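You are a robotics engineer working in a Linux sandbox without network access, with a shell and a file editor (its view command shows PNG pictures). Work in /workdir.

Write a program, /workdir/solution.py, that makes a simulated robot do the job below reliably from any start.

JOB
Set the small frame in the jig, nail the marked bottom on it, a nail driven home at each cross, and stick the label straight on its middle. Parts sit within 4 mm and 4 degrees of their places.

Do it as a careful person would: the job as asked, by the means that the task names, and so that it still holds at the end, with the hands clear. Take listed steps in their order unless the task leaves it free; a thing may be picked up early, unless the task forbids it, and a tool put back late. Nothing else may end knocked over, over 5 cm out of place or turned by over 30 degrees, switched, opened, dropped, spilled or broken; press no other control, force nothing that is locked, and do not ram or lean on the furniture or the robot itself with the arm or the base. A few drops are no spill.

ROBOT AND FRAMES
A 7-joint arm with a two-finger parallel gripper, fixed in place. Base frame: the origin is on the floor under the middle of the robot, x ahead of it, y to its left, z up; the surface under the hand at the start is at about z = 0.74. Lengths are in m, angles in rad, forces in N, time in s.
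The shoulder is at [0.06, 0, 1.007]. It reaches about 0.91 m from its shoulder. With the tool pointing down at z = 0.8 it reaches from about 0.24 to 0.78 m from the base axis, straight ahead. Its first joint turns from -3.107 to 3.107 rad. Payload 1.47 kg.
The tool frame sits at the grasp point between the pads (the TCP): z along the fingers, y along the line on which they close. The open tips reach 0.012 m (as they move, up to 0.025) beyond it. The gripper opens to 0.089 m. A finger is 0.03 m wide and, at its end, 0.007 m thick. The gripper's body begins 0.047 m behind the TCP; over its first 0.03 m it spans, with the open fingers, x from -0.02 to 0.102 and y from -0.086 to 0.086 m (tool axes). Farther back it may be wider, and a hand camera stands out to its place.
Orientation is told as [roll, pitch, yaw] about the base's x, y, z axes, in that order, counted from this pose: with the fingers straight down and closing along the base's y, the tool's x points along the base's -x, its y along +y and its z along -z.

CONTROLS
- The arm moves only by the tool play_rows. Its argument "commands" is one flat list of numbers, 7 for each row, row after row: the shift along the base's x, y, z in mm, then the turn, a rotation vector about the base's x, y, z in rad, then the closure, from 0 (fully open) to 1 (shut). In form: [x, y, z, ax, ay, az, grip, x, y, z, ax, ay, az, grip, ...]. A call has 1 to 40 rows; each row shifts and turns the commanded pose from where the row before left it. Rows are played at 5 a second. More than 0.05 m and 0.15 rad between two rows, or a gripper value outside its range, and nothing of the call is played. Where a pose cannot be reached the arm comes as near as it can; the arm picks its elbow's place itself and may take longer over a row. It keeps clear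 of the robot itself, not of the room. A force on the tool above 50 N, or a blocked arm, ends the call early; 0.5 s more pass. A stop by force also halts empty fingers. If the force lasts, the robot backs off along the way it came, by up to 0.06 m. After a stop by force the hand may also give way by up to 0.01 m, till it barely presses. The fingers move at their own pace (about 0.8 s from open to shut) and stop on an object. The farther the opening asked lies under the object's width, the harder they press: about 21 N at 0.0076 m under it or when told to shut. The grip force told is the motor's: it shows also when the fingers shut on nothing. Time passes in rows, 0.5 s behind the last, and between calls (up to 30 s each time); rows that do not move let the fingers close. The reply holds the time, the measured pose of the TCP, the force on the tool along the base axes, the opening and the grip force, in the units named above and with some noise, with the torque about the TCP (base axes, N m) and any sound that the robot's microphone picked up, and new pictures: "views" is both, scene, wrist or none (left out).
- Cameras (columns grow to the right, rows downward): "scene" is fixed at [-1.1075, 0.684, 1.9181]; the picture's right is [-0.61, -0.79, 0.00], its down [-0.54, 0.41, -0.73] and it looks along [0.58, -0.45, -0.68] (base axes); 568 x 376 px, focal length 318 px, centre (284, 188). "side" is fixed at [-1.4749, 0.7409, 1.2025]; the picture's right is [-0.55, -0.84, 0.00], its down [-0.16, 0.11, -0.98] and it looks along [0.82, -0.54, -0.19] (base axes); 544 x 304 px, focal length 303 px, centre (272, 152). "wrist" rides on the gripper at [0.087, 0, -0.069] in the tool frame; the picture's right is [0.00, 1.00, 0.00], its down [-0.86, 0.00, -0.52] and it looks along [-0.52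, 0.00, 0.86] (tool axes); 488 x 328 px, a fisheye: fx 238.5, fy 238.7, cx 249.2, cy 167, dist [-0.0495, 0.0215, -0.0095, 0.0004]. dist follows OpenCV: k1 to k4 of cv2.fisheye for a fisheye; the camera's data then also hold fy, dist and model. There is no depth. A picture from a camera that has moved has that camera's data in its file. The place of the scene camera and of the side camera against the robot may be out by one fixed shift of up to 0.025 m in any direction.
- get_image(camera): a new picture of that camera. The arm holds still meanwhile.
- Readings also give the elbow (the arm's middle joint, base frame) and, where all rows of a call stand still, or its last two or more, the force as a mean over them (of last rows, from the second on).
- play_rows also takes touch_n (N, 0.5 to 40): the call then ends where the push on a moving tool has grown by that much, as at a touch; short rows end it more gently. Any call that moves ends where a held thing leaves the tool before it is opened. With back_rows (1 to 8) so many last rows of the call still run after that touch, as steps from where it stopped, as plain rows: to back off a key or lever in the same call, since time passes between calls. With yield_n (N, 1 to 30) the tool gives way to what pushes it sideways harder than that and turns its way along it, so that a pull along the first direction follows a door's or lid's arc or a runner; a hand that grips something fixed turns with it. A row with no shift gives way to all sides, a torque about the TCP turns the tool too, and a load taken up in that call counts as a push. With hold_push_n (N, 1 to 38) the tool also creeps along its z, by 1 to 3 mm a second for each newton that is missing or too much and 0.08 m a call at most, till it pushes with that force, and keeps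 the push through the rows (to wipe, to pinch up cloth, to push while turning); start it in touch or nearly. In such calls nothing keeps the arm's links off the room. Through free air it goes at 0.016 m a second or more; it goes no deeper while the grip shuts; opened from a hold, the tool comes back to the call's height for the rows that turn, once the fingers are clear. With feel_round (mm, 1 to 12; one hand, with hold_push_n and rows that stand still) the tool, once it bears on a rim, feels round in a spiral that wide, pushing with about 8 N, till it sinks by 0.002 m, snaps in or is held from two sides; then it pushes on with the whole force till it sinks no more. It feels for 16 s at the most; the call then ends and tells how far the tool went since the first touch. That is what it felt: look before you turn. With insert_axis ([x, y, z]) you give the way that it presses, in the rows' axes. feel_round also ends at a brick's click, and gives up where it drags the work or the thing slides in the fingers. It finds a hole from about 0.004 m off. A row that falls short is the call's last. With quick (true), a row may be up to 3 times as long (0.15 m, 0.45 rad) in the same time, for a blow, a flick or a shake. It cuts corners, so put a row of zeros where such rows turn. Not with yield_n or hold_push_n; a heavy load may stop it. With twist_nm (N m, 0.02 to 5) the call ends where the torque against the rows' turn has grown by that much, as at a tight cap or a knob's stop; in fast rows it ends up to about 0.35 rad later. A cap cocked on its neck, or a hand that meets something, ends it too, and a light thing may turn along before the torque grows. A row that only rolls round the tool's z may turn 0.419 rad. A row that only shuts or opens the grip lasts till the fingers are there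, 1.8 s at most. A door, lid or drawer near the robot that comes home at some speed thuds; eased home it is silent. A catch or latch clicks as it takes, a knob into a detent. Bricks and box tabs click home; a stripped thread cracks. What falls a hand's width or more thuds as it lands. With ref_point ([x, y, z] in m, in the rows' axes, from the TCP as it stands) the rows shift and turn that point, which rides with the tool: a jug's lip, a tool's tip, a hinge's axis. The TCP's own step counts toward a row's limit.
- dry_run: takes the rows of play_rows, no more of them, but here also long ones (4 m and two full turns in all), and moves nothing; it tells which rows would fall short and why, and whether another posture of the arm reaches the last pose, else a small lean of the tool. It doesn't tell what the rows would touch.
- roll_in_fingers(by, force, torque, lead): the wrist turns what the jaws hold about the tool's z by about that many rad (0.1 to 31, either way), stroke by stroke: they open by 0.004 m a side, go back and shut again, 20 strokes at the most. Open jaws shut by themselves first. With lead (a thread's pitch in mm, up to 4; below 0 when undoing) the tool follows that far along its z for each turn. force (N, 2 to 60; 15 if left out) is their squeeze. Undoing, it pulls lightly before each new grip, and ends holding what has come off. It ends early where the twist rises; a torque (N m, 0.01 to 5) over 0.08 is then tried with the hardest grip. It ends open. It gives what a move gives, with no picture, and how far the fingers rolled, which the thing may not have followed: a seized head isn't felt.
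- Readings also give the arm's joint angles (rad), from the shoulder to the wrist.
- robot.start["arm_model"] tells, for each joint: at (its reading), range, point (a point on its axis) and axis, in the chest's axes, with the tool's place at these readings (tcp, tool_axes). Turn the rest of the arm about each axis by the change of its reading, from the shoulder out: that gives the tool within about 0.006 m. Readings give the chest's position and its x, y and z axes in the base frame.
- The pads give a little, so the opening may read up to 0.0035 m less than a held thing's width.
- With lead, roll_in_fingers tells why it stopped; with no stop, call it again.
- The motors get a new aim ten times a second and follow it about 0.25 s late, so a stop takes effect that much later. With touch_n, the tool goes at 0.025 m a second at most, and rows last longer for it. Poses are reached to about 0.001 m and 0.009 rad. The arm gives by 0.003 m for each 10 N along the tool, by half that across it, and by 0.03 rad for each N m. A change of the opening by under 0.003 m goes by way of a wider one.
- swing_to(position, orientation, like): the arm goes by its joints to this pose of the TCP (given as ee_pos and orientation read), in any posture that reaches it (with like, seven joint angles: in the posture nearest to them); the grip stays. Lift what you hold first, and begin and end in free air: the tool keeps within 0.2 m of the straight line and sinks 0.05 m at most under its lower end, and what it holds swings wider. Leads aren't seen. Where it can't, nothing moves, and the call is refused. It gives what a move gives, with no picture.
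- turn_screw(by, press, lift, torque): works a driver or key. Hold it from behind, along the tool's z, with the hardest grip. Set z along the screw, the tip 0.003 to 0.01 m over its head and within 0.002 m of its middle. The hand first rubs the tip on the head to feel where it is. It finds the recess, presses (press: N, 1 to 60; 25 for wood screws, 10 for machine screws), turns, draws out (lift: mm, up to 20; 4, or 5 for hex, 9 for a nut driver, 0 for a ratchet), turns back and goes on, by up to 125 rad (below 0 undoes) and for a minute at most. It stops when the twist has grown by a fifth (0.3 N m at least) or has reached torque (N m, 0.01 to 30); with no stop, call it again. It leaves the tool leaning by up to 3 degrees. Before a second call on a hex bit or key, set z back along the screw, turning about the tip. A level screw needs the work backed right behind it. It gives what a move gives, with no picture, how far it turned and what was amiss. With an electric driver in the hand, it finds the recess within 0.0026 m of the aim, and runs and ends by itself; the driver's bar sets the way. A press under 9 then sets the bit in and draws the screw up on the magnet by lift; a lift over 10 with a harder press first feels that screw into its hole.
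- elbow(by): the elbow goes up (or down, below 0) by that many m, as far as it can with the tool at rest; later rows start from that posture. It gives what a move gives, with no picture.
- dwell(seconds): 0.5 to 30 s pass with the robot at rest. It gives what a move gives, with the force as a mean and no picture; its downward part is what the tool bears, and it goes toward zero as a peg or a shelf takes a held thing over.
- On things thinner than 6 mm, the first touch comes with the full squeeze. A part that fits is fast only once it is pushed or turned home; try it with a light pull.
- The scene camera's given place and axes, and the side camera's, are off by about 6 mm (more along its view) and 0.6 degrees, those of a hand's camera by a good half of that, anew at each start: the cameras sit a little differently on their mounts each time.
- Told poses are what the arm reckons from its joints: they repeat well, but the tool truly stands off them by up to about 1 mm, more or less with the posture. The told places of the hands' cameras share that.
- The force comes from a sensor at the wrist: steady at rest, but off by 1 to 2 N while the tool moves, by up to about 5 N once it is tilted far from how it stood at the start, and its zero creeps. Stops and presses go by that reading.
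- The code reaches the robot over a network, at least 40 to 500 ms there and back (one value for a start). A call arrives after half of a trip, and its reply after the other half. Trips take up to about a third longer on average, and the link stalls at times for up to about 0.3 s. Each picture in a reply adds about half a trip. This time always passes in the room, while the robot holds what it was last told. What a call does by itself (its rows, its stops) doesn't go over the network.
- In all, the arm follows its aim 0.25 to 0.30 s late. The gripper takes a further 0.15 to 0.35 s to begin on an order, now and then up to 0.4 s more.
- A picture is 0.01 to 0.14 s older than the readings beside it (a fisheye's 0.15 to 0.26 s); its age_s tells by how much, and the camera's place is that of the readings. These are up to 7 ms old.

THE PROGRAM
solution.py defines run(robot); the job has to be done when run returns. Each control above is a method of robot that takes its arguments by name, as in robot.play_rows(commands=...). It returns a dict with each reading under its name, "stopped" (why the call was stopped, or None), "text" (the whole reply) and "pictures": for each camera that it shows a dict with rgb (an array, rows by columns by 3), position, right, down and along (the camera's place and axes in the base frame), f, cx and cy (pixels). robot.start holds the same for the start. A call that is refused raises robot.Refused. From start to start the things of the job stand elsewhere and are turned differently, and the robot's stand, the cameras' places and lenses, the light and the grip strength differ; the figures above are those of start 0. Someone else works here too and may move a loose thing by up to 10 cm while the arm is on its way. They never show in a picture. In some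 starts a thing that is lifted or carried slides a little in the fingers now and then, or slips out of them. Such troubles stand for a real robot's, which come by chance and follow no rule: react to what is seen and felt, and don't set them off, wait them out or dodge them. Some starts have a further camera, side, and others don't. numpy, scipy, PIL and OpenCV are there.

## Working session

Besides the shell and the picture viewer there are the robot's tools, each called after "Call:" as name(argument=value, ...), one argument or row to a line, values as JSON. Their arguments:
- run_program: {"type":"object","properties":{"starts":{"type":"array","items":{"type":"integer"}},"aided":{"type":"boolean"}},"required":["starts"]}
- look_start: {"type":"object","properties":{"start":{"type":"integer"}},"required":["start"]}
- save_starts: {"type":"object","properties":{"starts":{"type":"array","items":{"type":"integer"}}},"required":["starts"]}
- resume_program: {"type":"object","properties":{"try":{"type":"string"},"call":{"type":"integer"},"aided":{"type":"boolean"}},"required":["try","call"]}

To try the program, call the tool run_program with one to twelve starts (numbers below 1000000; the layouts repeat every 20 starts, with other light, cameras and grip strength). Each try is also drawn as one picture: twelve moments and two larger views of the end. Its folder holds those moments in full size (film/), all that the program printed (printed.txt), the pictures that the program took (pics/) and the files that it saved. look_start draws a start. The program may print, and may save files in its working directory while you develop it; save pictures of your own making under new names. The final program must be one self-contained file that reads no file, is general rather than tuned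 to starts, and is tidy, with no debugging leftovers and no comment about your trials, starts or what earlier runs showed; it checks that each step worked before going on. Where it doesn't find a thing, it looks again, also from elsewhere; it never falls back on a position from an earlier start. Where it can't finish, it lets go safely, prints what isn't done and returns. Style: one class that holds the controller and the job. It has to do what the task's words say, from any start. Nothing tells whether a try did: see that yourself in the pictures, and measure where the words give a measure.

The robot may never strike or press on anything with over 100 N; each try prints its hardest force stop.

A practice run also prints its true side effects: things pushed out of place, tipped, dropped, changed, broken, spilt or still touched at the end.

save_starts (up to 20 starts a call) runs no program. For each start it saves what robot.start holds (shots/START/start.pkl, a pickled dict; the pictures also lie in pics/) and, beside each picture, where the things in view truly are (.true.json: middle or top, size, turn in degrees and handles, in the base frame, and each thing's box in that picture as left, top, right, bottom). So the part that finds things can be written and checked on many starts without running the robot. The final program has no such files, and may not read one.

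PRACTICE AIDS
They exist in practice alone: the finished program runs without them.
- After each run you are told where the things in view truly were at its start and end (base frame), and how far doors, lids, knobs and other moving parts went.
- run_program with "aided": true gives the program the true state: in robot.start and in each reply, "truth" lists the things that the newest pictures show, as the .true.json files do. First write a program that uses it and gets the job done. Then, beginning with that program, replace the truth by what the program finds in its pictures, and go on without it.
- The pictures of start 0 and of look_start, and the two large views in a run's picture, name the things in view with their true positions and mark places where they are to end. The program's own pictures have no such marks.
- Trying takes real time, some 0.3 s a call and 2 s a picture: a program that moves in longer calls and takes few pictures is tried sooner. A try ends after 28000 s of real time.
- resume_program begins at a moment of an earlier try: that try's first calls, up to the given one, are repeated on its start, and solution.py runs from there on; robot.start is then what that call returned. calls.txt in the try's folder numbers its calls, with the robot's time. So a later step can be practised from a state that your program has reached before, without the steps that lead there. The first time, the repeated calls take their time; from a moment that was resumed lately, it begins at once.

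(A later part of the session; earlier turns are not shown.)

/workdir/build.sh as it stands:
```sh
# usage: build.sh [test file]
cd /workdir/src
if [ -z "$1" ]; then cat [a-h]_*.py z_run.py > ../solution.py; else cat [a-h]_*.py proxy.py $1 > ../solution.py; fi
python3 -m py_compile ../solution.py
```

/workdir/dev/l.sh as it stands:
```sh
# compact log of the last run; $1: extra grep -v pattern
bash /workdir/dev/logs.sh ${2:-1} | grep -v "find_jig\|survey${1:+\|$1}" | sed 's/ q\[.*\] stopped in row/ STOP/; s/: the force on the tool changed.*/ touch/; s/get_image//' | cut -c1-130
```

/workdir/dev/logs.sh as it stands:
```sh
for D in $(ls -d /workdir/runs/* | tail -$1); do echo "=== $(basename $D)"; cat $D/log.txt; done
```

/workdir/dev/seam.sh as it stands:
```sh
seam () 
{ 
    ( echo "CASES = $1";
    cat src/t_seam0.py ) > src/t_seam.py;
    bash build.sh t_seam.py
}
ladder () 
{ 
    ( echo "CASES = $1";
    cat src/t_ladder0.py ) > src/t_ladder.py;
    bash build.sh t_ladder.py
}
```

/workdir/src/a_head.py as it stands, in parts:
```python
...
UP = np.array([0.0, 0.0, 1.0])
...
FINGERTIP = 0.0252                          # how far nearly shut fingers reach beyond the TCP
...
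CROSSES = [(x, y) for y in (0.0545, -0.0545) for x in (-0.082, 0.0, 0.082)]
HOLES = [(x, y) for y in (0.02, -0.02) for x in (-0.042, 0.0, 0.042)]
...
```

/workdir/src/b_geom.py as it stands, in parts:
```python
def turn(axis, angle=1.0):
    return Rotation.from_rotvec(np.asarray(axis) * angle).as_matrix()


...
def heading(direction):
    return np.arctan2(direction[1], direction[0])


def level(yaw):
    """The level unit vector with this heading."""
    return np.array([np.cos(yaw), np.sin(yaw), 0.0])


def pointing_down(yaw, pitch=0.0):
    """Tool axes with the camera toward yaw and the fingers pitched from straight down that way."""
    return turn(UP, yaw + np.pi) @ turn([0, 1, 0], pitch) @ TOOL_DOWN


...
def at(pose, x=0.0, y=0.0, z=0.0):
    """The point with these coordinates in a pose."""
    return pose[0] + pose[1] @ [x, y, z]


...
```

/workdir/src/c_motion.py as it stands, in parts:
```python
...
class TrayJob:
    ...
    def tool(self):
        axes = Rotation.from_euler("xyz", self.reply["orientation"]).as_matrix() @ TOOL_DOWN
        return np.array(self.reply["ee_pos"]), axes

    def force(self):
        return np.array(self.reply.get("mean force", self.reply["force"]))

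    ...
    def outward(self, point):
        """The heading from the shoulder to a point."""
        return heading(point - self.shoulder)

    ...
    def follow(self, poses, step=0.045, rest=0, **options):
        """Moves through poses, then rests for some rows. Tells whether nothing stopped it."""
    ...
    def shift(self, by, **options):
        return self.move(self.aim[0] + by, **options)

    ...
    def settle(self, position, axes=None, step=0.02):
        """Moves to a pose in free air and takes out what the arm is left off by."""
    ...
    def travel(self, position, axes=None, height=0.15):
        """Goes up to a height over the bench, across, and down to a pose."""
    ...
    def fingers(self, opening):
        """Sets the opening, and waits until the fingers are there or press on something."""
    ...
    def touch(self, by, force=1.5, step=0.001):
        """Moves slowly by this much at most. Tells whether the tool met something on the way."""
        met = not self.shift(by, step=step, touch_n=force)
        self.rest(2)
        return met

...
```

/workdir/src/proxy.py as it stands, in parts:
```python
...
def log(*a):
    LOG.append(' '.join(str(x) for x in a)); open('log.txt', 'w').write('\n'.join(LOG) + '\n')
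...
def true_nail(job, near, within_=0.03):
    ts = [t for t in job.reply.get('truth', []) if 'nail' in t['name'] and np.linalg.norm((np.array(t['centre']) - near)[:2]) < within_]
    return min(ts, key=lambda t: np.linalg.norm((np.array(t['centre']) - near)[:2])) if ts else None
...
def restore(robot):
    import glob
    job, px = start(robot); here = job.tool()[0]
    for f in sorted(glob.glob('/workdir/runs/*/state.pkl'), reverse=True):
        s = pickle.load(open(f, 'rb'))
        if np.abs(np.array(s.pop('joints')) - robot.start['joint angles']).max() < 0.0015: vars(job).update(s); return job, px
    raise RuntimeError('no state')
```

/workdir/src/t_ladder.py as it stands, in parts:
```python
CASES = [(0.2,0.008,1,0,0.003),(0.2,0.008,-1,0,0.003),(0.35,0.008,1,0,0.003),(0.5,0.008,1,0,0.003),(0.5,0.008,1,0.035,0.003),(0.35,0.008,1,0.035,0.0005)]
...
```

```bash
cd /workdir; bash dev/l.sh | tail -22 | cut -c1-150;  grep -o "q\[.*" runs/072*/log.txt | tail -2 | cut -c1-200
```

```text
6 take_nail t206 T(202.9,-4.1,798.0) F(-0.2,-0.4,0.1) w3.1 g17
7 take_nail t208 T(203.0,-4.3,813.1) F(-0.2,-0.4,0.2) w3.1 g18
8  t210 T(-82.0,41.0,846.5) F(-0.2,-0.1,0.1) w3.1 g17
9  t212 T(-81.7,41.0,846.1) F(-0.0,-0.1,0.0) w3.1 g17 n(-80.8,45.1,822.0)t10z0.809
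10 touch t214 T(-81.8,42.4,840.7) F(-0.4,-0.2,0.2) w3.1 g17 STOP 8 touch
11 touch t214 T(-81.8,42.4,840.7) F(-0.1,-0.2,-0.0) w3.1 g17 n(-80.8,46.5,817.0)t10z0.804
12  t216 T(-81.4,42.4,840.8) F(-0.1,-0.0,0.1) w8.2 g0 n(-80.8,45.1,817.0)t15z0.803
13  t217 T(-81.4,42.4,840.8) F(-0.2,-0.0,0.1) w8.2 g0 n(-80.8,45.1,817.0)t15z0.803
14  t218 T(-81.5,41.4,842.9) F(-0.1,0.1,-0.1) w8.2 g0 n(-73.8,46.5,813.0)t48z0.802
15  t219 T(-81.3,41.5,845.6) F(-0.2,0.1,-0.3) w8.2 g0 n(-70.2,47.2,805.0)t88z0.802
16  t220 T(-81.5,40.3,848.0) F(0.0,0.0,0.0) w8.2 g0 n(-70.2,47.2,805.0)t88z0.802
17  t221 T(-81.8,39.6,851.1) F(-0.2,-0.2,0.0) w8.2 g0 n(-70.2,47.2,805.0)t88z0.802
18  t222 T(-81.8,39.6,851.1) F(-0.1,-0.1,-0.1) w0.0 g16 n(-70.2,47.2,805.0)t88z0.802
19  t223 T(-81.8,39.6,851.1) F(-0.1,-0.1,-0.1) w0.0 g16 n(-70.2,47.2,805.0)t88z0.802
20  t224 T(-81.8,39.6,851.1) F(-0.1,-0.0,-0.1) w19.9 g0 n(-70.2,47.2,805.0)t88z0.802
21  t225 T(-81.8,39.6,851.1) F(-0.1,0.0,-0.1) w19.9 g0 n(-70.2,47.2,805.0)t88z0.802
22  t227 T(-81.7,40.1,889.8) F(0.0,0.0,-0.1) w19.9 g0
23 take_nail t229 T(-81.3,40.1,890.9) F(-0.0,-0.1,0.0) w12.1 g0
24 take_nail t230 T(-81.3,40.1,890.8) F(-0.1,-0.2,0.0) w12.1 g0
25 take_nail t235 T(149.8,7.9,861.2) F(-0.2,-0.4,-0.1) w12.1 g0
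26 take_nail t237 T(147.4,8.6,835.8) F(-0.1,-0.0,-0.2) w12.1 g0
27 take_nail t238 T(147.6,8.6,835.9) F(-0.1,0.1,0.0) w12.1 g0
q[ 1.24  0.54 -0.04  1.73 -0.08  0.69  2.05] stopped in row 8: the force on the tool changed by as much as was asked; the commanded pose now lies on the row's line, as far alo n(-81.5,47.2,817.0)t10z0
```

```bash
cd /workdir; awk '($1>=216 && $1<=227) || ($1>=154 && $1<=165)' runs/071*/log.txt | sed 's/<nail_bottom//; s/<g / /; s/_nail//g; s/ q\[.*\] stopped in row/ STOP/; s/: the force.*far alo//' | cut -c1-110; sed -n 10,22p runs/069*/log.txt | sed 's/ q\[.*\] stopped in row/ STOP/; s/: the force.*far alo//' | cut -c1-110
```

```text
154 stand t422 T(82.0,46.0,854.2) F(-0.8,0.2,-0.3) w3.1 g18 n(81.8,50.5,832.0)t12z0.819
155 stand t423 T(82.1,46.0,854.1) F(-0.5,0.2,-0.2) w3.1 g17 n(81.8,50.5,832.0)t12z0.819
156 touch<stand t427 T(82.2,48.4,839.2) F(-0.4,0.1,-0.3) w3.1 g16 STOP 18: the force on the tool changed by as
157 touch<stand t428 T(82.2,48.4,839.2) F(-0.4,0.0,-0.3) w3.1 g17 n(82.5,52.6,817.0)t12z0.804
158 stand t430 T(82.1,48.4,839.2) F(-0.5,0.1,-0.3) w8.2 g0 n(82.5,51.2,817.0)t17z0.803
159 stand t430 T(82.2,48.4,839.3) F(-0.5,0.1,-0.2) w8.2 g0 n(82.5,51.2,817.0)t17z0.803
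160 stand t432 T(82.1,45.7,851.7) F(-0.4,-0.0,-0.2) w8.2 g0 n(73.3,50.5,805.0)t88z0.803
161 creep_to<stand t434 T(82.1,45.5,851.5) F(-0.4,0.0,-0.2) w8.2 g0 n(73.3,50.5,805.0)t88z0.803
162 creep_to<stand t435 T(82.2,45.8,852.8) F(-0.4,-0.0,-0.2) w8.2 g0 n(73.3,50.5,805.0)t88z0.803
163 stand t436 T(82.2,45.8,852.7) F(-0.3,-0.0,-0.2) w0.0 g17 n(73.3,50.5,805.0)t88z0.803
164 stand t437 T(82.2,45.8,852.7) F(-0.3,-0.0,-0.2) w0.0 g16 n(73.3,50.5,805.0)t88z0.803
165 g t438 T(82.2,45.8,852.7) F(-0.3,-0.1,-0.2) w0.0 g17
216 stand t511 T(-80.7,-44.5,853.9) F(-0.5,0.1,-0.4) w3.1 g17 n(-81.0,-49.7,829.0)t13z0.816
217 stand t512 T(-80.9,-44.7,853.9) F(-0.4,-0.1,-0.4) w3.1 g17 n(-81.0,-49.7,829.0)t13z0.816
218 stand t513 T(-82.3,-43.7,852.8) F(-0.4,0.1,-0.5) w3.1 g18 n(-81.7,-49.0,828.0)t13z0.815
219 touch<stand t517 T(-81.9,-44.9,841.5) F(-0.2,0.1,-0.1) w3.1 g18 STOP 15: the force on the tool changed by 
220 touch<stand t518 T(-81.9,-44.7,841.5) F(-0.3,0.0,-0.2) w3.1 g17 n(-81.7,-50.4,817.0)t13z0.804
221 stand t519 T(-81.9,-44.7,841.5) F(-0.3,0.2,-0.5) w8.2 g0 n(-81.7,-49.0,816.0)t18z0.803
222 stand t520 T(-81.9,-44.7,841.5) F(-0.3,0.3,-0.5) w8.2 g0 n(-81.7,-49.0,816.0)t18z0.803
223 stand t522 T(-81.9,-44.2,851.3) F(-0.4,-0.0,-0.5) w8.2 g0 n(-93.7,-51.1,805.0)t88z0.802
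224 creep_to<stand t523 T(-81.9,-44.0,852.2) F(-0.5,0.0,-0.5) w8.2 g0 n(-93.7,-51.1,805.0)t88z0.802
225 stand t524 T(-81.9,-44.0,852.2) F(-0.5,-0.0,-0.5) w0.0 g16 n(-93.7,-51.1,805.0)t88z0.802
226 stand t525 T(-81.9,-44.0,852.2) F(-0.5,0.0,-0.5) w0.0 g16 n(-93.7,-51.1,805.0)t88z0.802
227 g t526 T(-81.8,-44.0,852.2) F(-0.5,0.1,-0.5) w0.0 g16
10  t94 T(0.2,-45.1,843.1) F(0.0,-0.1,-0.2) w3.1 g17
11 touch t96 T(0.0,-44.9,840.5) F(0.4,0.2,-0.1) w3.1 g17 STOP 6
12 touch t97 T(-0.0,-44.8,840.5) F(0.1,-0.1,-0.2) w3.1 g17
13 show t98 T(-0.0,-44.8,840.5) F(0.1,-0.1,-0.2) w3.1 g17 n(0.3,-50.0,817.0)t11z0.804
14  t99 T(-0.0,-44.8,840.5) F(0.1,-0.1,-0.3) w3.1 g17 n(0.3,-50.0,817.0)t11z0.804
15  t100 T(-0.0,-44.8,840.5) F(0.1,-0.0,-0.3) w8.2 g0 n(0.3,-48.6,817.0)t17z0.804
16  t101 T(-0.0,-44.8,840.5) F(0.1,-0.1,-0.3) w8.2 g0 n(0.3,-48.6,817.0)t17z0.804
17 show t102 T(-0.0,-44.8,840.5) F(0.1,-0.1,-0.2) w8.2 g0 n(0.3,-48.6,817.0)t17z0.804
18  t104 T(0.1,-42.9,853.0) F(0.2,0.0,-0.3) w8.2 g0 n(0.3,-48.6,817.0)t14z0.804
19  t105 T(0.1,-42.9,852.9) F(0.3,0.1,0.0) w8.2 g0 n(0.3,-48.6,817.0)t15z0.804
20 show t106 T(0.1,-42.9,852.9) F(0.2,0.1,-0.1) w8.2 g0 n(0.3,-48.6,817.0)t14z0.804
21  t107 T(0.0,-41.8,853.9) F(0.2,0.3,1.2) w0.0 g14 n(1.0,-49.3,817.0)t13z0.803
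22  t108 T(0.0,-41.8,853.9) F(0.2,0.6,2.5) w0.0 g14 n(1.0,-49.3,817.0)t13z0.803
```

```bash
cd /workdir; . dev/seam.sh; ladder "[(0.35,0.008,1,0,0.003),(0.5,0.008,1,0,0.003),(0.65,0.008,1,0,0.003),(0.5,0.008,1,0.035,0.003),(0.35,0.008,1,0,0.0005),(0.2,0.008,1,0,0.003)]"
```

```text
(no output)
```

Call:
resume_program(
  try="070_start260",
  call=121,
  aided=true,
)

```text
start 260: the program ran to its end; ended at 373 s after 134 calls; force stops 0; side effects: none; picture: runs/073_start260/film.png
truly, at the start (base frame, m): small frame middle [0.034, 0.636, 0.763], turned -62.0 degrees; marked bottom middle [0.154, 0.748, 0.788], turned -45.0 degrees; paper label middle [0.655, 0.373, 0.816], turned -27.0 degrees; peen hammer middle [0.436, 0.17, 0.788], turned -45.0 degrees
truly, at the end (base frame, m): small frame middle [0.324, 0.494, 0.775], turned -45.0 degrees; marked bottom middle [0.324, 0.494, 0.801], turned -45.0 degrees; wire nail middle [0.361, 0.387, 0.805], turned 55.0 degrees; wire nail middle [0.352, 0.522, 0.805], turned -42.0 degrees; wire nail middle [0.422, 0.476, 0.805], turned -45.0 degrees; paper label middle [0.655, 0.373, 0.816], turned -27.0 degrees; peen hammer middle [0.436, 0.17, 0.788], turned -45.0 degrees; label feeder middle [0.679, 0.42, 0.777], turned -27.0 degrees; leaflet middle [0.48, 0.782, 0.873], turned -48.0 degrees
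```

```bash
cd /workdir; bash dev/logs.sh 1 | grep RES | cut -c5-330
```

```text
th0.35 w0.008 side1 pit0: L14(5,0.3)t20 L14(5,0.3)t29 L12(6,1.0)t30 L10(5,0.3)t28 L7(5,1.0)t28 L5(5,1.7)t29 L3(5,1.7)t30 shut L3(5,2.4)t26
th0.5 w0.008 side1 pit0: L13(7,0.3)t29 L13(8,0.3)t37 L10(8,0.3)t37 L8(8,1.0)t37 L5(7,0.3)t37 L3(7,0.3)t38 shut L3(6,1.0)t33
th0.65 w0.008 side1 pit0: L14(8,-0.4)t38 L14(9,-0.4)t43 L11(9,0.3)t45 L9(9,0.3)t45 L6(8,-0.4)t44 L3(8,-0.4)t46 shut L3(-7,0.4)t87
th0.5 w0.008 side1 pit0.035: L14(7,-0.7)t27 L14(9,-0.7)t32 L11(9,-0.7)t32 L8(9,-2.1)t32 L6(8,-2.8)t32 L4(5,-9.9)t88 shut L4(5,-9.9)t88
th0.35 w0.008 side1 pit0: L14(5,1.5)t20 L14(5,2.2)t24 L12(6,1.5)t25 L9(6,0.8)t22 L7(6,0.8)t23 L4(6,-3.5)t33 shut L4(6,-9.1)t88
th0.2 w0.008 side1 pit0: L13(3,0.1)t11 L13(5,0.1)t17 L11(4,0.8)t16 L8(5,1.5)t18 L6(1,19.2)t90 L4(-1,19.9)t90 shut L3(-1,19.9)t90
```

```bash
cd /workdir; cat > src/t_seam0.py <<'E'
def run(robot):
    job, px = restore(robot); out = []; B = job.bottom; u, v = B[1][:, 0], B[1][:, 1]
    blk = (at(job.jig, 0.2453, -0.025, 0.018), job.jig[1])
    for (x, y), (hx, hy), (th, pit, hr, step) in zip(CROSSES, HOLES, CASES):
        C = at(B, x, y); C[2] = 0.804; e = v; rad = level(job.outward(C)); s = f"RES th{th} pit{pit} hr{hr}: "
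        R = pointing_down(heading(u)) @ turn([0, 1, 0], pit); z0 = R.T @ -UP
        exit0 = np.array([np.sign(z0[0]) * min(0.011, 0.04 * abs(pit)), 0, FINGERTIP])
        L = 0.0145 - (0.015 - abs(exit0[0])) * abs(np.sin(pit)); tip0 = exit0 + (0.0256 - L) * z0
        job.fingers(0.012); P = at(blk, hx, hy, -0.009) - R @ tip0
        job.travel(P + UP * 0.025, R, height=0.11); job.settle(P); job.fingers(0); g = job.reply['finger_force']
        job.shift(UP * 0.015, step=0.005)
        R = turn(np.cross(UP, -e), th) @ R; z = R @ z0; P = C - R @ tip0
        if not job.travel(P - z * 0.01, R, height=0.11): out.append(s + 'lost'); continue
        job.settle(P - z * 0.008); F0 = job.force(); job.follow([], rest=2, views='wrist'); job.touch(z * 0.012)
        d0 = (at(job.tool(), *tip0) - C) @ z; s += f"slid{-d0*1e3:.1f}"
        def depth(): return (L + (at(job.tool(), *tip0) - C) @ z) * z0[2]
        def error():
            d = C - at(job.tool(), *tip0); d = d - z * (d @ z); F = job.force() - F0
            if hr is not None and F[2] > 4: d = d - e * (d @ e) - e * (hr * F[2] - F @ e) / 1500
            return d
        for k in range(14):
            job.shift(0.7 * error() + z * 0.0015 - rad * 0.0004 * (0 < job.force()[2] < 7), rest=2)
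            if depth() > 0.0145: break
        last = ''
        for k in range(30):
            job.shift(0.5 * error() + z * step, rest=2); F = job.force() - F0
            if f"{depth()*1e3:.1f}" != last or F[2] > Fl + 0.5: s += f" {depth()*1e3:.1f}:{F[2]:.1f}"
            last = f"{depth()*1e3:.1f}"; Fl = F[2]
            if true_nail(job, C)['foot_top_z'][0] < 0.8025 - th * 0.004: s += ' BIT'; break
            if depth() > 0.022 or F[2] > 13.5: break
        t = true_nail(job, C)
        out.append(s + (f" H{F@e:.1f},{F@u:.1f} t{t['tilt']} {t['foot_top_z']} g{g:.0f}" if t else ''))
        job.aim = job.tool(); job.fingers(0.02); job.shift(UP * 0.04)
    for o in out: log(o)
E
. dev/seam.sh; seam "[(0,0.3,None,5e-4),(0,0.45,None,5e-4),(0,0.6,None,5e-4),(0,-0.3,None,5e-4),(0,0.3,0.25,5e-4),(0,0.15,0.25,5e-4)]"
```

```text
(no output)
```

Call:
resume_program(
  try="070_start260",
  call=121,
  aided=true,
)

```text
start 260: the program crashed; ended at 299 s after 73 calls; force stops 0; side effects: nj nail5 is still touched; picture: runs/074_start260/film.png
truly, at the start (base frame, m): small frame middle [0.034, 0.636, 0.763], turned -62.0 degrees; marked bottom middle [0.154, 0.748, 0.788], turned -45.0 degrees; paper label middle [0.655, 0.373, 0.816], turned -27.0 degrees; peen hammer middle [0.436, 0.17, 0.788], turned -45.0 degrees
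truly, at the end (base frame, m): small frame middle [0.324, 0.494, 0.775], turned -45.0 degrees; marked bottom middle [0.324, 0.493, 0.801], turned -45.0 degrees; wire nail middle [0.435, 0.318, 0.774], turned -45.0 degrees; wire nail middle [0.465, 0.288, 0.774], turned -45.0 degrees; wire nail middle [0.495, 0.258, 0.774], turned -45.0 degrees; paper label middle [0.655, 0.373, 0.816], turned -27.0 degrees; peen hammer middle [0.436, 0.17, 0.788], turned -45.0 degrees; label feeder middle [0.679, 0.42, 0.777], turned -27.0 degrees; leaflet middle [0.48, 0.782, 0.873], turned -48.0 degrees
Traceback (most recent call last):
  File "solution.py", line 894, in run
    if true_nail(job, C)['foot_top_z'][0] < 0.8025 - th * 0.004: s += ' BIT'; break
       ~~~~~~~~~~~~~~~~~^^^^^^^^^^^^^^
TypeError: 'NoneType' object is not subscriptable
```

```bash
cd /workdir; bash dev/logs.sh 1 | grep RES | cut -c5-330
```

```text
(no output)
```

```bash
cd /workdir && ls . src dev && cat build.sh && cat src/a_head.py src/b_geom.py
```

```text
.:
__pycache__
build.sh
dev
pics
runs
shots
solution.py
src
start0

dev:
all.sh
base.py
blk.py
cal0.npy
crop.py
edges.py
exp1.py
exp2.py
exp3.py
exp4.py
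exp5.py
kin.py
l.sh
lab.py
labtest.py
labtest2.py
logs.sh
mont.py
o.png
off.py
ortho.py
seam.sh
seat.py
sh2.sh
show.sh
t1.py
t2.py
t3.py
t4.py
t5.py
t6.py
t7.py
t8.py
vis.py

src:
a_head.py
b_geom.py
c_motion.py
d_parts.py
e_nails.py
proxy.py
t_collect.py
t_dry.py
t_ladder.py
t_ladder0.py
t_lean.py
t_nails.py
t_parts.py
t_seam.py
t_seam0.py
t_slip.py
t_stand.py
t_survey.py
t_x.py
# usage: build.sh [test file]
cd /workdir/src
if [ -z "$1" ]; then cat [a-h]_*.py z_run.py > ../solution.py; else cat [a-h]_*.py proxy.py $1 > ../solution.py; fi
python3 -m py_compile ../solution.py
"""Nails the bottom of a small tray onto its frame in a jig, and labels it.

Lengths are in m, angles in rad, forces in N. A pose is a pair (position, axes), with the axes
as the columns of a matrix. A part's x runs along its long side and its y away from the robot.
"""
from types import SimpleNamespace

import cv2
import numpy as np
from scipy.optimize import least_squares
from scipy.spatial.transform import Rotation

UP = np.array([0.0, 0.0, 1.0])
TOOL_DOWN = np.diag([-1.0, 1.0, -1.0])
FULL_OPENING = 0.0888
FINGERTIP = 0.0252                          # how far nearly shut fingers reach beyond the TCP
STIFFNESS = 1450.0                          # N for each m that the arm is sent into a surface
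SAG = 0.28                                  # how far it then slides outward, for each m
CAMERA_PLACE = np.array([0.087, 0.0, -0.069])
CAMERA_AXES = np.array([[0.0, 1.0, 0.0], [-0.856, 0.0, -0.517], [-0.517, 0.0, 0.856]]).T
WARM, BRIGHT, PALE = np.array([[1.0, 0.0, -1.0], [1 / 3, 1 / 3, 1 / 3], [1.0, 1 / 3, -1 / 3]])


def rim_marks(x, y, band):
    """Pairs of rectangles (x0, x1, y0, y1), just inside and just outside each side of a part."""
    ends = [((s * (x - band), s * x, -y, y), (s * x, s * (x + band), -y, y)) for s in (1, -1)]
    sides = [((-x, x, s * (y - band), s * y), (-x, x, s * y, s * (y + band))) for s in (1, -1)]
    return ends + sides


POCKET = (0.1065, 0.062)                    # half the room between the jig's stops
STOP_HEIGHT = 0.0497
CROSSES = [(x, y) for y in (0.0545, -0.0545) for x in (-0.082, 0.0, 0.082)]
HOLES = [(x, y) for y in (0.02, -0.02) for x in (-0.042, 0.0, 0.042)]
NAIL_LENGTH = 0.0256
HOLE_DEPTH = 0.009

# Each part: its boxes (x0, x1, y0, y1, z0, z1) about the middle of its top, the height of that
# top over the bench, and marks: the first rectangle of each pair has more of its colour.
JIG = SimpleNamespace(
    name="jig", height=0.012, colour=WARM, contrast=0.08, marks=rim_marks(0.14, 0.095, 0.02),
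    boxes=[(-0.14, 0.14, -0.0964, 0.0937, -0.012, 0),
           (-0.085, 0.085, 0.062, 0.082, 0, 0.0497), (-0.085, 0.085, -0.082, -0.062, 0, 0.0148),
           (0.1065, 0.1265, -0.0292, 0.0499, 0, 0.0497),
           (-0.1265, -0.1065, -0.0292, 0.0499, 0, 0.0497)])
FRAME = SimpleNamespace(
    name="frame", height=0.046, colour=PALE, contrast=0.12,
    marks=rim_marks(0.1055, 0.061, 0.012)
    + [(wall, (-0.06, 0.06, -0.02, 0.02)) for wall, _ in rim_marks(0.1055, 0.061, 0.012)],
    boxes=[(-0.1055, 0.1055, 0.049, 0.061, -0.046, 0), (-0.1055, 0.1055, -0.061, -0.049, -0.046, 0),
           (0.0935, 0.1055, -0.049, 0.049, -0.046, 0), (-0.1055, -0.0935, -0.049, 0.049, -0.046, 0)])
BOTTOM = SimpleNamespace(
    name="bottom", height=0.051, colour=PALE, contrast=0.15,
    marks=rim_marks(0.105, 0.0605, 0.012)
    + [((-0.06, 0.06, -0.02, 0.02), beside) for _, beside in rim_marks(0.105, 0.0605, 0.012)],
    boxes=[(-0.105, 0.105, -0.0605, 0.0605, -0.006, 0)])
BLOCK = SimpleNamespace(
    name="nail block", height=0.030, colour=PALE, contrast=0.15,
    marks=rim_marks(0.06, 0.035, 0.016), boxes=[(-0.06, 0.06, -0.035, 0.035, -0.030, 0)])
LABEL = SimpleNamespace(
    name="label", height=0.0758, colour=BRIGHT, contrast=0.3,
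    marks=rim_marks(0.035, 0.03, 0.012)
    + [((-0.03, 0.03, -0.025, 0.025), (-0.05, 0.05, 0.04, 0.1))],
    boxes=[(-0.035, 0.035, -0.03, 0.03, 0, 0)])


def turn(axis, angle=1.0):
    return Rotation.from_rotvec(np.asarray(axis) * angle).as_matrix()


def turn_between(start, end):
    return Rotation.from_matrix(end @ start.T).as_rotvec()


def heading(direction):
    return np.arctan2(direction[1], direction[0])


def level(yaw):
    """The level unit vector with this heading."""
    return np.array([np.cos(yaw), np.sin(yaw), 0.0])


def pointing_down(yaw, pitch=0.0):
    """Tool axes with the camera toward yaw and the fingers pitched from straight down that way."""
    return turn(UP, yaw + np.pi) @ turn([0, 1, 0], pitch) @ TOOL_DOWN


def pointing_along(yaw, dip, camera_side):
    """Tool axes with one finger over the other, pointing toward yaw and dipping by dip."""
    z = np.cos(dip) * level(yaw) - np.sin(dip) * UP
    x = camera_side * level(yaw + np.pi / 2)
    return np.array([x, np.cross(z, x), z]).T


def at(pose, x=0.0, y=0.0, z=0.0):
    """The point with these coordinates in a pose."""
    return pose[0] + pose[1] @ [x, y, z]


def within(pose, point):
    """The coordinates of a point in a pose."""
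    return (point - pose[0]) @ pose[1]


def combine(pose, local):
    """A pose that is given in another one."""
    return at(pose, *local[0]), pose[1] @ local[1]


def relative(pose, other):
    """The other pose as seen from the first."""
    return within(pose, other[0]), pose[1].T @ other[1]


def make_view(picture, opening, mount):
    """A wrist picture with its camera's model and a mask that leaves out the gripper."""
    left, _, right = np.linalg.svd(np.array([picture[k] for k in ("right", "down", "along")]).T)
    rgb = np.asarray(picture["rgb"], np.float32)
    view = SimpleNamespace(
        told=(np.array(picture["position"], float), left @ right), dist=np.array(picture["dist"]),
        focal=np.array([picture["f"], picture["fy"]]),
        centre=np.array([picture["cx"], picture["cy"]]) - 0.5,
        image=cv2.GaussianBlur(np.log(rgb + 12), (0, 0), 0.6), pose=(CAMERA_PLACE, CAMERA_AXES))
    view.free = np.zeros(rgb.shape[:2], np.uint8)
    cv2.circle(view.free, tuple(int(c) for c in view.centre), int(0.97 * view.focal[0]), 1, -1)
    view.free[:2] = view.free[int(view.centre[1] + 0.52 * view.focal[1]):] = 0
    tip = 0.028 - 0.011 * (opening / FULL_OPENING) ** 2
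    outline = [(-0.003, tip), (0.011, tip), (0.03, -0.015), (0.055, -0.05), (-0.008, -0.05)]
    for side in (1, -1):
        corners = [(x, side * (opening / 2 + y), z) for x in (-0.017, 0.017) for y, z in outline]
        cv2.fillConvexPoly(view.free, cv2.convexHull(project(view, corners).astype(np.int32)), 0)
    remount(view, mount)
    return view


def remount(view, mount):
    """Corrects the camera's told pose by a shift and a turn in its own axes."""
    view.pose = (at(view.told, *mount[:3]), view.told[1] @ turn(mount[3:]))


def project(view, points):
    local = within(view.pose, np.asarray(points))
    across = np.hypot(local[..., 0], local[..., 1]) + 1e-12
    angle = np.minimum(np.arctan2(across, local[..., 2]), 1.4)
    radius = angle * np.polyval([*view.dist[::-1], 1], angle ** 2)
    return local[..., :2] * (radius / across)[..., None] * view.focal + view.centre


def pick(image, pixels, method=cv2.INTER_CUBIC):
    pixels = pixels.astype(np.float32)
    return cv2.remap(image, pixels[..., 0], pixels[..., 1], method)


def top_view(views, pose, reach, pitch):
    """The log colours on the plane of a pose, out to reach, and where any view shows them."""
    steps = np.arange(-round(reach / pitch), round(reach / pitch) + 1) * pitch
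    points = pose[0] + steps[None, :, None] * pose[1][:, 0] + steps[:, None, None] * pose[1][:, 1]
    total = weights = 0
    for view in views:
        pixels = project(view, points)
        weight = pick(view.free, pixels, cv2.INTER_NEAREST) / np.linalg.norm(
            points - view.pose[0], axis=-1) ** 8
        total = total + pick(view.image, pixels) * weight[..., None]
        weights = weights + weight
    return (total / (weights[..., None] + 1e-12)).astype(np.float32), weights > 0, points


def candidates(views, part, centre, reach, facing):
    """The level poses within reach of centre, at its height, where a part's marks show best."""
    pitch = 0.004 if reach > 0.2 else 0.002
    margin = round(0.17 / pitch)
    colours, seen, _ = top_view(views, (centre, np.eye(3)), reach + 0.17, pitch)
    layers = np.dstack([colours @ part.colour, seen]).astype(np.float32)
    size = len(seen)
    inner = size - 2 * margin
    steps = (np.arange(inner) - inner // 2) * pitch
    near = np.hypot(*np.meshgrid(steps, steps)) < reach
    peaks = []
    for yaw in facing + np.arange(-0.5, 0.5, 1 / 60) * np.pi:
        warp = cv2.getRotationMatrix2D((size // 2, size // 2), np.degrees(yaw), 1)
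        sums = cv2.integral(cv2.warpAffine(layers, warp, (size, size)))

        def mean(rectangle):
            xs, ys = margin + np.sort(np.floor(np.reshape(rectangle, (2, 2)) / pitch + 1)).astype(int)
            corner = [sums[y:y + inner, x:x + inner] for y in ys for x in xs]
            value, count = np.moveaxis(corner[0] - corner[1] - corner[2] + corner[3], -1, 0)
            return np.where(count > 0.5 * np.ptp(xs) * np.ptp(ys), value / (count + 1e-6), np.nan)

        contrasts = np.array([mean(more) - mean(less) for more, less in part.marks])
        score = near * np.nan_to_num(np.minimum(contrasts, 2 * contrasts.min(0)).mean(0))
        highest = (score > part.contrast) & (score == cv2.dilate(score, np.ones((15, 15))))
        peaks += [(score[row, column], centre + turn(UP, yaw) @ [steps[column], steps[row], 0], yaw)
                  for row, column in np.argwhere(highest)]
    poses = []
    for _, position, yaw in sorted(peaks, key=lambda peak: -peak[0]):
        if len(poses) < 4 and all(np.linalg.norm(position - pose[0]) > 0.05 for pose in poses):
            poses.append((position, turn(UP, yaw)))
    return poses


def edge_points(boxes):
    """Points along all edges of the boxes, and the direction of the edge at each."""
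    points, directions = [], []
    for box in np.reshape(boxes, (-1, 3, 2)):
        for axis in range(3):
            count = int((box[axis, 1] - box[axis, 0]) / 0.003)
            spans = [np.unique(span) for span in box]
            spans[axis] = np.linspace(*box[axis], count + 2)[1:-1]
            points.append(np.stack(np.meshgrid(*spans), -1).reshape(-1, 3))
            directions.append(np.tile(np.eye(3)[axis], (len(points[-1]), 1)))
    return np.vstack(points), np.vstack(directions)


def in_sight(points, eye, boxes):
    rays = eye - points + 1e-9
    clear = np.ones(len(points), bool)
    for box in np.reshape(boxes, (-1, 3, 2)):
        if np.ptp(box, axis=1).min() > 0:
            low, high = (box[:, 0] + 2e-4 - points) / rays, (box[:, 1] - 2e-4 - points) / rays
            clear &= np.maximum(np.minimum(low, high).max(1), 0) >= np.maximum(low, high).min(1)
    return clear


def find_edges(view, points, directions, reach):
    """For each model point: the pixel of the nearest strong edge, its normal and its strength."""
    pixels = project(view, points)
    along = project(view, points + 0.001 * directions) - pixels
    length = np.linalg.norm(along, axis=1)
    along /= length[:, None] + 1e-9
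    normal = along[:, ::-1] * [1, -1]
    steps = np.arange(-reach - 0.5, reach + 0.51, 0.25)
    lines = pixels[:, None] + normal[:, None] * steps[None, :, None]
    profile = sum(pick(view.image, lines + k * along[:, None]) for k in (-1, 0, 1)) / 3
    slope, steps = np.linalg.norm(profile[:, 4:] - profile[:, :-4], axis=2), steps[2:-2]
    peak = np.argmax(slope * np.exp(-0.5 * (steps / reach) ** 2), axis=1)
    inside = np.clip(peak, 1, len(steps) - 2)
    before, top, after = (slope[np.arange(len(peak)), inside + k] for k in (-1, 0, 1))
    fraction = np.clip(0.5 * (before - after) / np.minimum(before + after - 2 * top, -1e-6), -1, 1)
    usable = pick(view.free, lines, cv2.INTER_NEAREST).all(1) & (length > 0.25)
    edge = pixels + normal * (steps[inside] + 0.25 * fraction)[:, None]
    return edge, normal, np.where(peak == inside, top, 0), usable


def fit(views, part, pose, freedoms="xyw", reaches=(8, 5, 3, 2, 1.5), mount=None):
    """Fits a part's edges to the pictures. Freedoms: shifts x, y, z and turns u, v, w about them.

    Returns the pose, the share of the edges in sight that agree with it, and the camera's mount,
    which is fitted as well if one is given.
    """
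    points, directions = edge_points(part.boxes)
    chosen = ["xyzuvw".index(freedom) for freedom in freedoms]

    def place(values):
        change = np.zeros(6)
        change[chosen] = values[:len(chosen)]
        if mount is not None:
            for view in views:
                remount(view, mount + values[len(chosen):])
        return at(pose, *change[:3]), pose[1] @ turn(change[3:])

    def misses(values):
        position, axes = place(values)
        return np.concatenate([
            ((project(view, position + model @ axes.T) - edge) * normal).sum(1)
            for view, model, edge, normal, _ in found])

    values = np.zeros(len(chosen) + (0 if mount is None else 6))
    for reach in reaches:
        position, axes = place(values)
        found, expected = [], 0
        for view in views:
            edge, normal, strength, usable = find_edges(
                view, position + points @ axes.T, directions @ axes.T, reach)
            usable &= in_sight(points, within((position, axes), view.pose[0]), part.boxes)
            kept = usable & (strength > 0.05)
            found.append((view, points[kept], edge[kept], normal[kept], strength[kept]))
            expected += usable.sum()
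        weights = np.minimum(np.concatenate([entry[-1] for entry in found]) / 0.25, 1)
        if len(weights) < 20:
            return pose, 0.0, mount
        values = least_squares(lambda v: np.r_[misses(v) * weights, 10 * v], values, loss="cauchy",
                               f_scale=0.2 * reach, x_scale=0.001, max_nfev=15).x
    share = (np.abs(misses(values)) < 0.8).sum() / expected
    return place(values), share, None if mount is None else mount + values[len(chosen):]


def search(views, part, centre, reach, facing, freedoms="xyw", least=0.45):
    """The pose of a part near centre, if at least that share of its edges bears it out."""
    fits = [fit(views, part, pose, freedoms) for pose in candidates(views, part, centre, reach, facing)]
    pose, share, _ = max(fits, key=lambda found: found[1], default=(None, 0, None))
    return pose if share >= least else None
```

```bash
cd /workdir && cat src/c_motion.py
```

```text
class Trouble(Exception):
    """A step of the job could not be done."""


class TrayJob:
    """The arm's controller and the steps of the job."""

    def __init__(self, robot):
        self.robot = robot
        self.reply = robot.start
        self.model = {key: np.array(value) for key, value in robot.start["arm_model"].items()}
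        self.chest = np.array(robot.start["chest position"])
        self.shoulder = self.chest + self.model["point"][0]
        self.aim = self.tool()
        self.closure = 0.0
        self.mount = np.zeros(6)
        self.bench = 0.74
        self.jig = None
        self.overview = []

    # Readings and moves

    def tool(self):
        axes = Rotation.from_euler("xyz", self.reply["orientation"]).as_matrix() @ TOOL_DOWN
        return np.array(self.reply["ee_pos"]), axes

    def force(self):
        return np.array(self.reply.get("mean force", self.reply["force"]))

    def opening(self):
        return self.reply["gripper_width"]

    def outward(self, point):
        """The heading from the shoulder to a point."""
        return heading(point - self.shoulder)

    def rows(self, poses, step):
        """The rows that lead from the commanded pose through these poses."""
        rows, (position, axes) = [], self.aim
        for pose in poses:
            shift, rotation = pose[0] - position, turn_between(axes, pose[1])
            count = int(max(np.linalg.norm(shift) / step, np.linalg.norm(rotation) / 0.14)) + 1
            rows += [[*(1000 * shift / count), *(rotation / count), self.closure]] * count
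            position, axes = pose
        return rows

    def follow(self, poses, step=0.045, rest=0, **options):
        """Moves through poses, then rests for some rows. Tells whether nothing stopped it."""
        rows = self.rows(poses, step) + [[0, 0, 0, 0, 0, 0, self.closure]] * rest
        for first in range(0, len(rows), 40):
            commands = [float(value) for row in rows[first:first + 40] for value in row]
            self.reply = self.robot.play_rows(commands=commands, **options)
            if self.reply["stopped"]:
                self.aim = self.tool()
                return False
        self.aim = poses[-1] if poses else self.aim
        return True

    def move(self, position, axes=None, **options):
        return self.follow([(position, self.aim[1] if axes is None else axes)], **options)

    def shift(self, by, **options):
        return self.move(self.aim[0] + by, **options)

    def rest(self, rows=3):
        self.follow([], rest=rows)

    def settle(self, position, axes=None, step=0.02):
        """Moves to a pose in free air and takes out what the arm is left off by."""
        axes = self.aim[1] if axes is None else axes
        self.move(position, axes, step=step, rest=2)
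        if (np.linalg.norm(self.tool()[0] - position) > 0.0012
                or np.linalg.norm(turn_between(self.tool()[1], axes)) > 0.012):
            self.aim = self.tool()
            self.move(position, axes, rest=2)
        if np.linalg.norm(self.tool()[0] - position) > 0.004:
            raise Trouble("the arm does not reach where it has to go")

    def travel(self, position, axes=None, height=0.15):
        """Goes up to a height over the bench, across, and down to a pose."""
        axes = self.aim[1] if axes is None else axes
        self.aim = self.tool()
        here = self.aim[0]
        top = max(self.bench + height, min(here[2], position[2]))
        start, end = (np.r_[point[:2], max(point[2], top)] for point in (here, position))
        return self.follow([(start, self.aim[1]), (end, axes), (position, axes)], rest=2)

    def fingers(self, opening):
        """Sets the opening, and waits until the fingers are there or press on something."""
        self.closure = 1 - opening / FULL_OPENING
        self.rest(1)
        for _ in range(5):
            before = self.opening()
            self.rest(2)
            steady = abs(self.opening() - before) < 0.0006
            if steady and (abs(self.opening() - opening) < 0.002 or self.reply["finger_force"] > 12):
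                return

    def touch(self, by, force=1.5, step=0.001):
        """Moves slowly by this much at most. Tells whether the tool met something on the way."""
        met = not self.shift(by, step=step, touch_n=force)
        self.rest(2)
        return met

    def feel_height(self, point, axes):
        """The height of the surface near a point, felt with the shut fingertips."""
        self.travel(point + (FINGERTIP + 0.007) * UP, axes, height=0.1)
        if not self.touch(-0.014 * UP):
            raise Trouble("a surface is not where it was seen")
        height = self.tool()[0][2] - FINGERTIP
        self.shift(0.02 * UP)
        return height

    # Postures

    def joints_for(self, pose, joints):
        """Joint angles near the given ones that reach a pose, or None."""
        model = self.model
        for _ in range(40):
            origin, axes, pivots, hinges = self.chest, np.eye(3), [], []
            for point, axis, angle in zip(model["point"], model["axis"], joints - model["at"]):
                pivots.append(origin + axes @ point)
                hinges.append(axes @ axis)
                axes = axes @ turn(axis, angle)
                origin = pivots[-1] - axes @ point
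            tcp = origin + axes @ model["tcp"]
            error = np.r_[pose[0] - tcp, 0.3 * turn_between(axes @ model["tool_axes"].T, pose[1])]
            if np.linalg.norm(error) < 0.001:
                return joints
            jacobian = np.vstack([np.cross(hinges, tcp - pivots).T, 0.3 * np.transpose(hinges)])
            change = jacobian.T @ np.linalg.solve(jacobian @ jacobian.T + 1e-4 * np.eye(6), error)
            joints = np.clip(joints + change / max(1, np.abs(change).max() / 0.3), *model["range"].T)
        return None

    def swing(self, pose, joints):
        angles = Rotation.from_matrix(pose[1] @ TOOL_DOWN).as_euler("xyz")
        self.reply = self.robot.swing_to(position=pose[0].tolist(), orientation=angles.tolist(),
                                         like=joints.tolist())
        self.aim = self.tool()

    def stand_upright(self, yaw):
        """Swings, high over the bench, to the posture for working from above toward yaw."""
        self.move(np.r_[self.aim[0][:2], max(self.aim[0][2], self.bench + 0.2)])
        position = np.r_[(self.shoulder + 0.45 * level(yaw))[:2], self.bench + 0.3]
        pose = (position, pointing_down(yaw))
        self.swing(pose, self.joints_for(pose, np.array([yaw, 0, 0, 1.9, 0, 1.2, 0])))

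    # Looking

    def look(self):
        picture = self.robot.get_image(camera="wrist")["pictures"]["wrist"]
        return make_view(picture, self.opening(), self.mount)

    def look_at(self, point, distance, yaw, pitch):
        """A picture with the point a little above its middle, clear of the fingers."""
        axes = pointing_down(yaw, pitch)
        self.travel(point - axes @ (CAMERA_AXES @ [0, -0.25 * distance, distance] + CAMERA_PLACE), axes)
        return self.look()

    def look_down_on(self, point, distance=0.38):
        pitch = np.clip(2.5 * (np.linalg.norm((point - self.shoulder)[:2]) - 0.47), 0.1, 0.7)
        return self.look_at(point, distance, self.outward(point), pitch)

    def survey(self):
        """Pictures of the bench on both sides of the jig."""
        return [self.look_down_on(at(self.jig, x, y))
                for x, y in ((0.3, 0.03), (0, -0.03), (-0.28, -0.06))]

    def find_jig(self):
        """Finds the jig, and from views of it the bench's height and how the camera is mounted."""
        ahead = self.outward(self.aim[0])
        self.stand_upright(ahead)
        self.fingers(0)
        for yaw in ahead + np.array([0, 0.5, -0.5, -1.0, 1.0, 1.5, -1.5]):
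            centre = np.r_[(self.shoulder + 0.5 * level(yaw))[:2], self.bench + JIG.height]
            self.jig = search([self.look_down_on(centre)], JIG, centre, 0.3, yaw - np.pi / 2, "xyzw", 0.55)
            if self.jig is None:
                continue
            away = heading(self.jig[1][:, 1])
            views = [self.look_at(at(self.jig, x, 0, 0.02), 0.27, away + side, pitch)
                     for x, side, pitch in ((0, 0, 0.45), (0.1, -1.0, 0.2), (0, -1.9, -0.2),
                                            (0, 0, -0.1), (0, 1.9, -0.2), (-0.1, 1.0, 0.2))]
            self.overview = self.survey()
            pose, share, mount = fit(views + self.overview, JIG, self.jig, "xyzw",
                                     (10, 8, 6, 4, 3, 2, 1.5), self.mount)
            if share > 0.6:
                self.jig, self.mount, self.bench = pose, mount, pose[0][2] - JIG.height
                return
        raise Trouble("the jig was not found")

    def spot(self, views, part, near, reach, raised=0.0):
        """The level pose of a part that the views show near a point, or None."""
        centre = np.r_[near[:2], self.bench + part.height + raised]
        return search(views, part, centre, reach, heading(self.jig[1][:, 0]), "xyzw")

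    def still_lies(self, part, pose):
        """Whether a look from where the hand stands shows a part at this pose."""
        seen, share, _ = fit([self.look()], part, pose, "xyzw")
        return share > 0.7 and np.linalg.norm((seen[0] - pose[0])[:2]) < 0.004

    def locate(self, part, near=None, raised=0.0):
        """Looks at a part from two sides, and searches the bench if it is not where expected."""
        for attempt in range(3):
            if near is None or attempt:
                if attempt:
                    self.overview = self.survey()
                rough = self.spot(self.overview, part, self.jig[0], 0.55)
                if rough is None:
                    continue
                near, raised = rough[0], 0.0
            target = np.r_[near[:2], self.bench + part.height + raised]
            across = level(self.outward(near) + np.pi / 2)
            views = [self.look_down_on(target + side * across, 0.22) for side in (0.06, -0.06)]
            pose = self.spot(views, part, near, 0.11, raised)
            if pose is not None:
                return fit(views, part, pose, "xyzuvw", (3, 2, 1.5))[0]
        raise Trouble(f"the {part.name} was not found")
```

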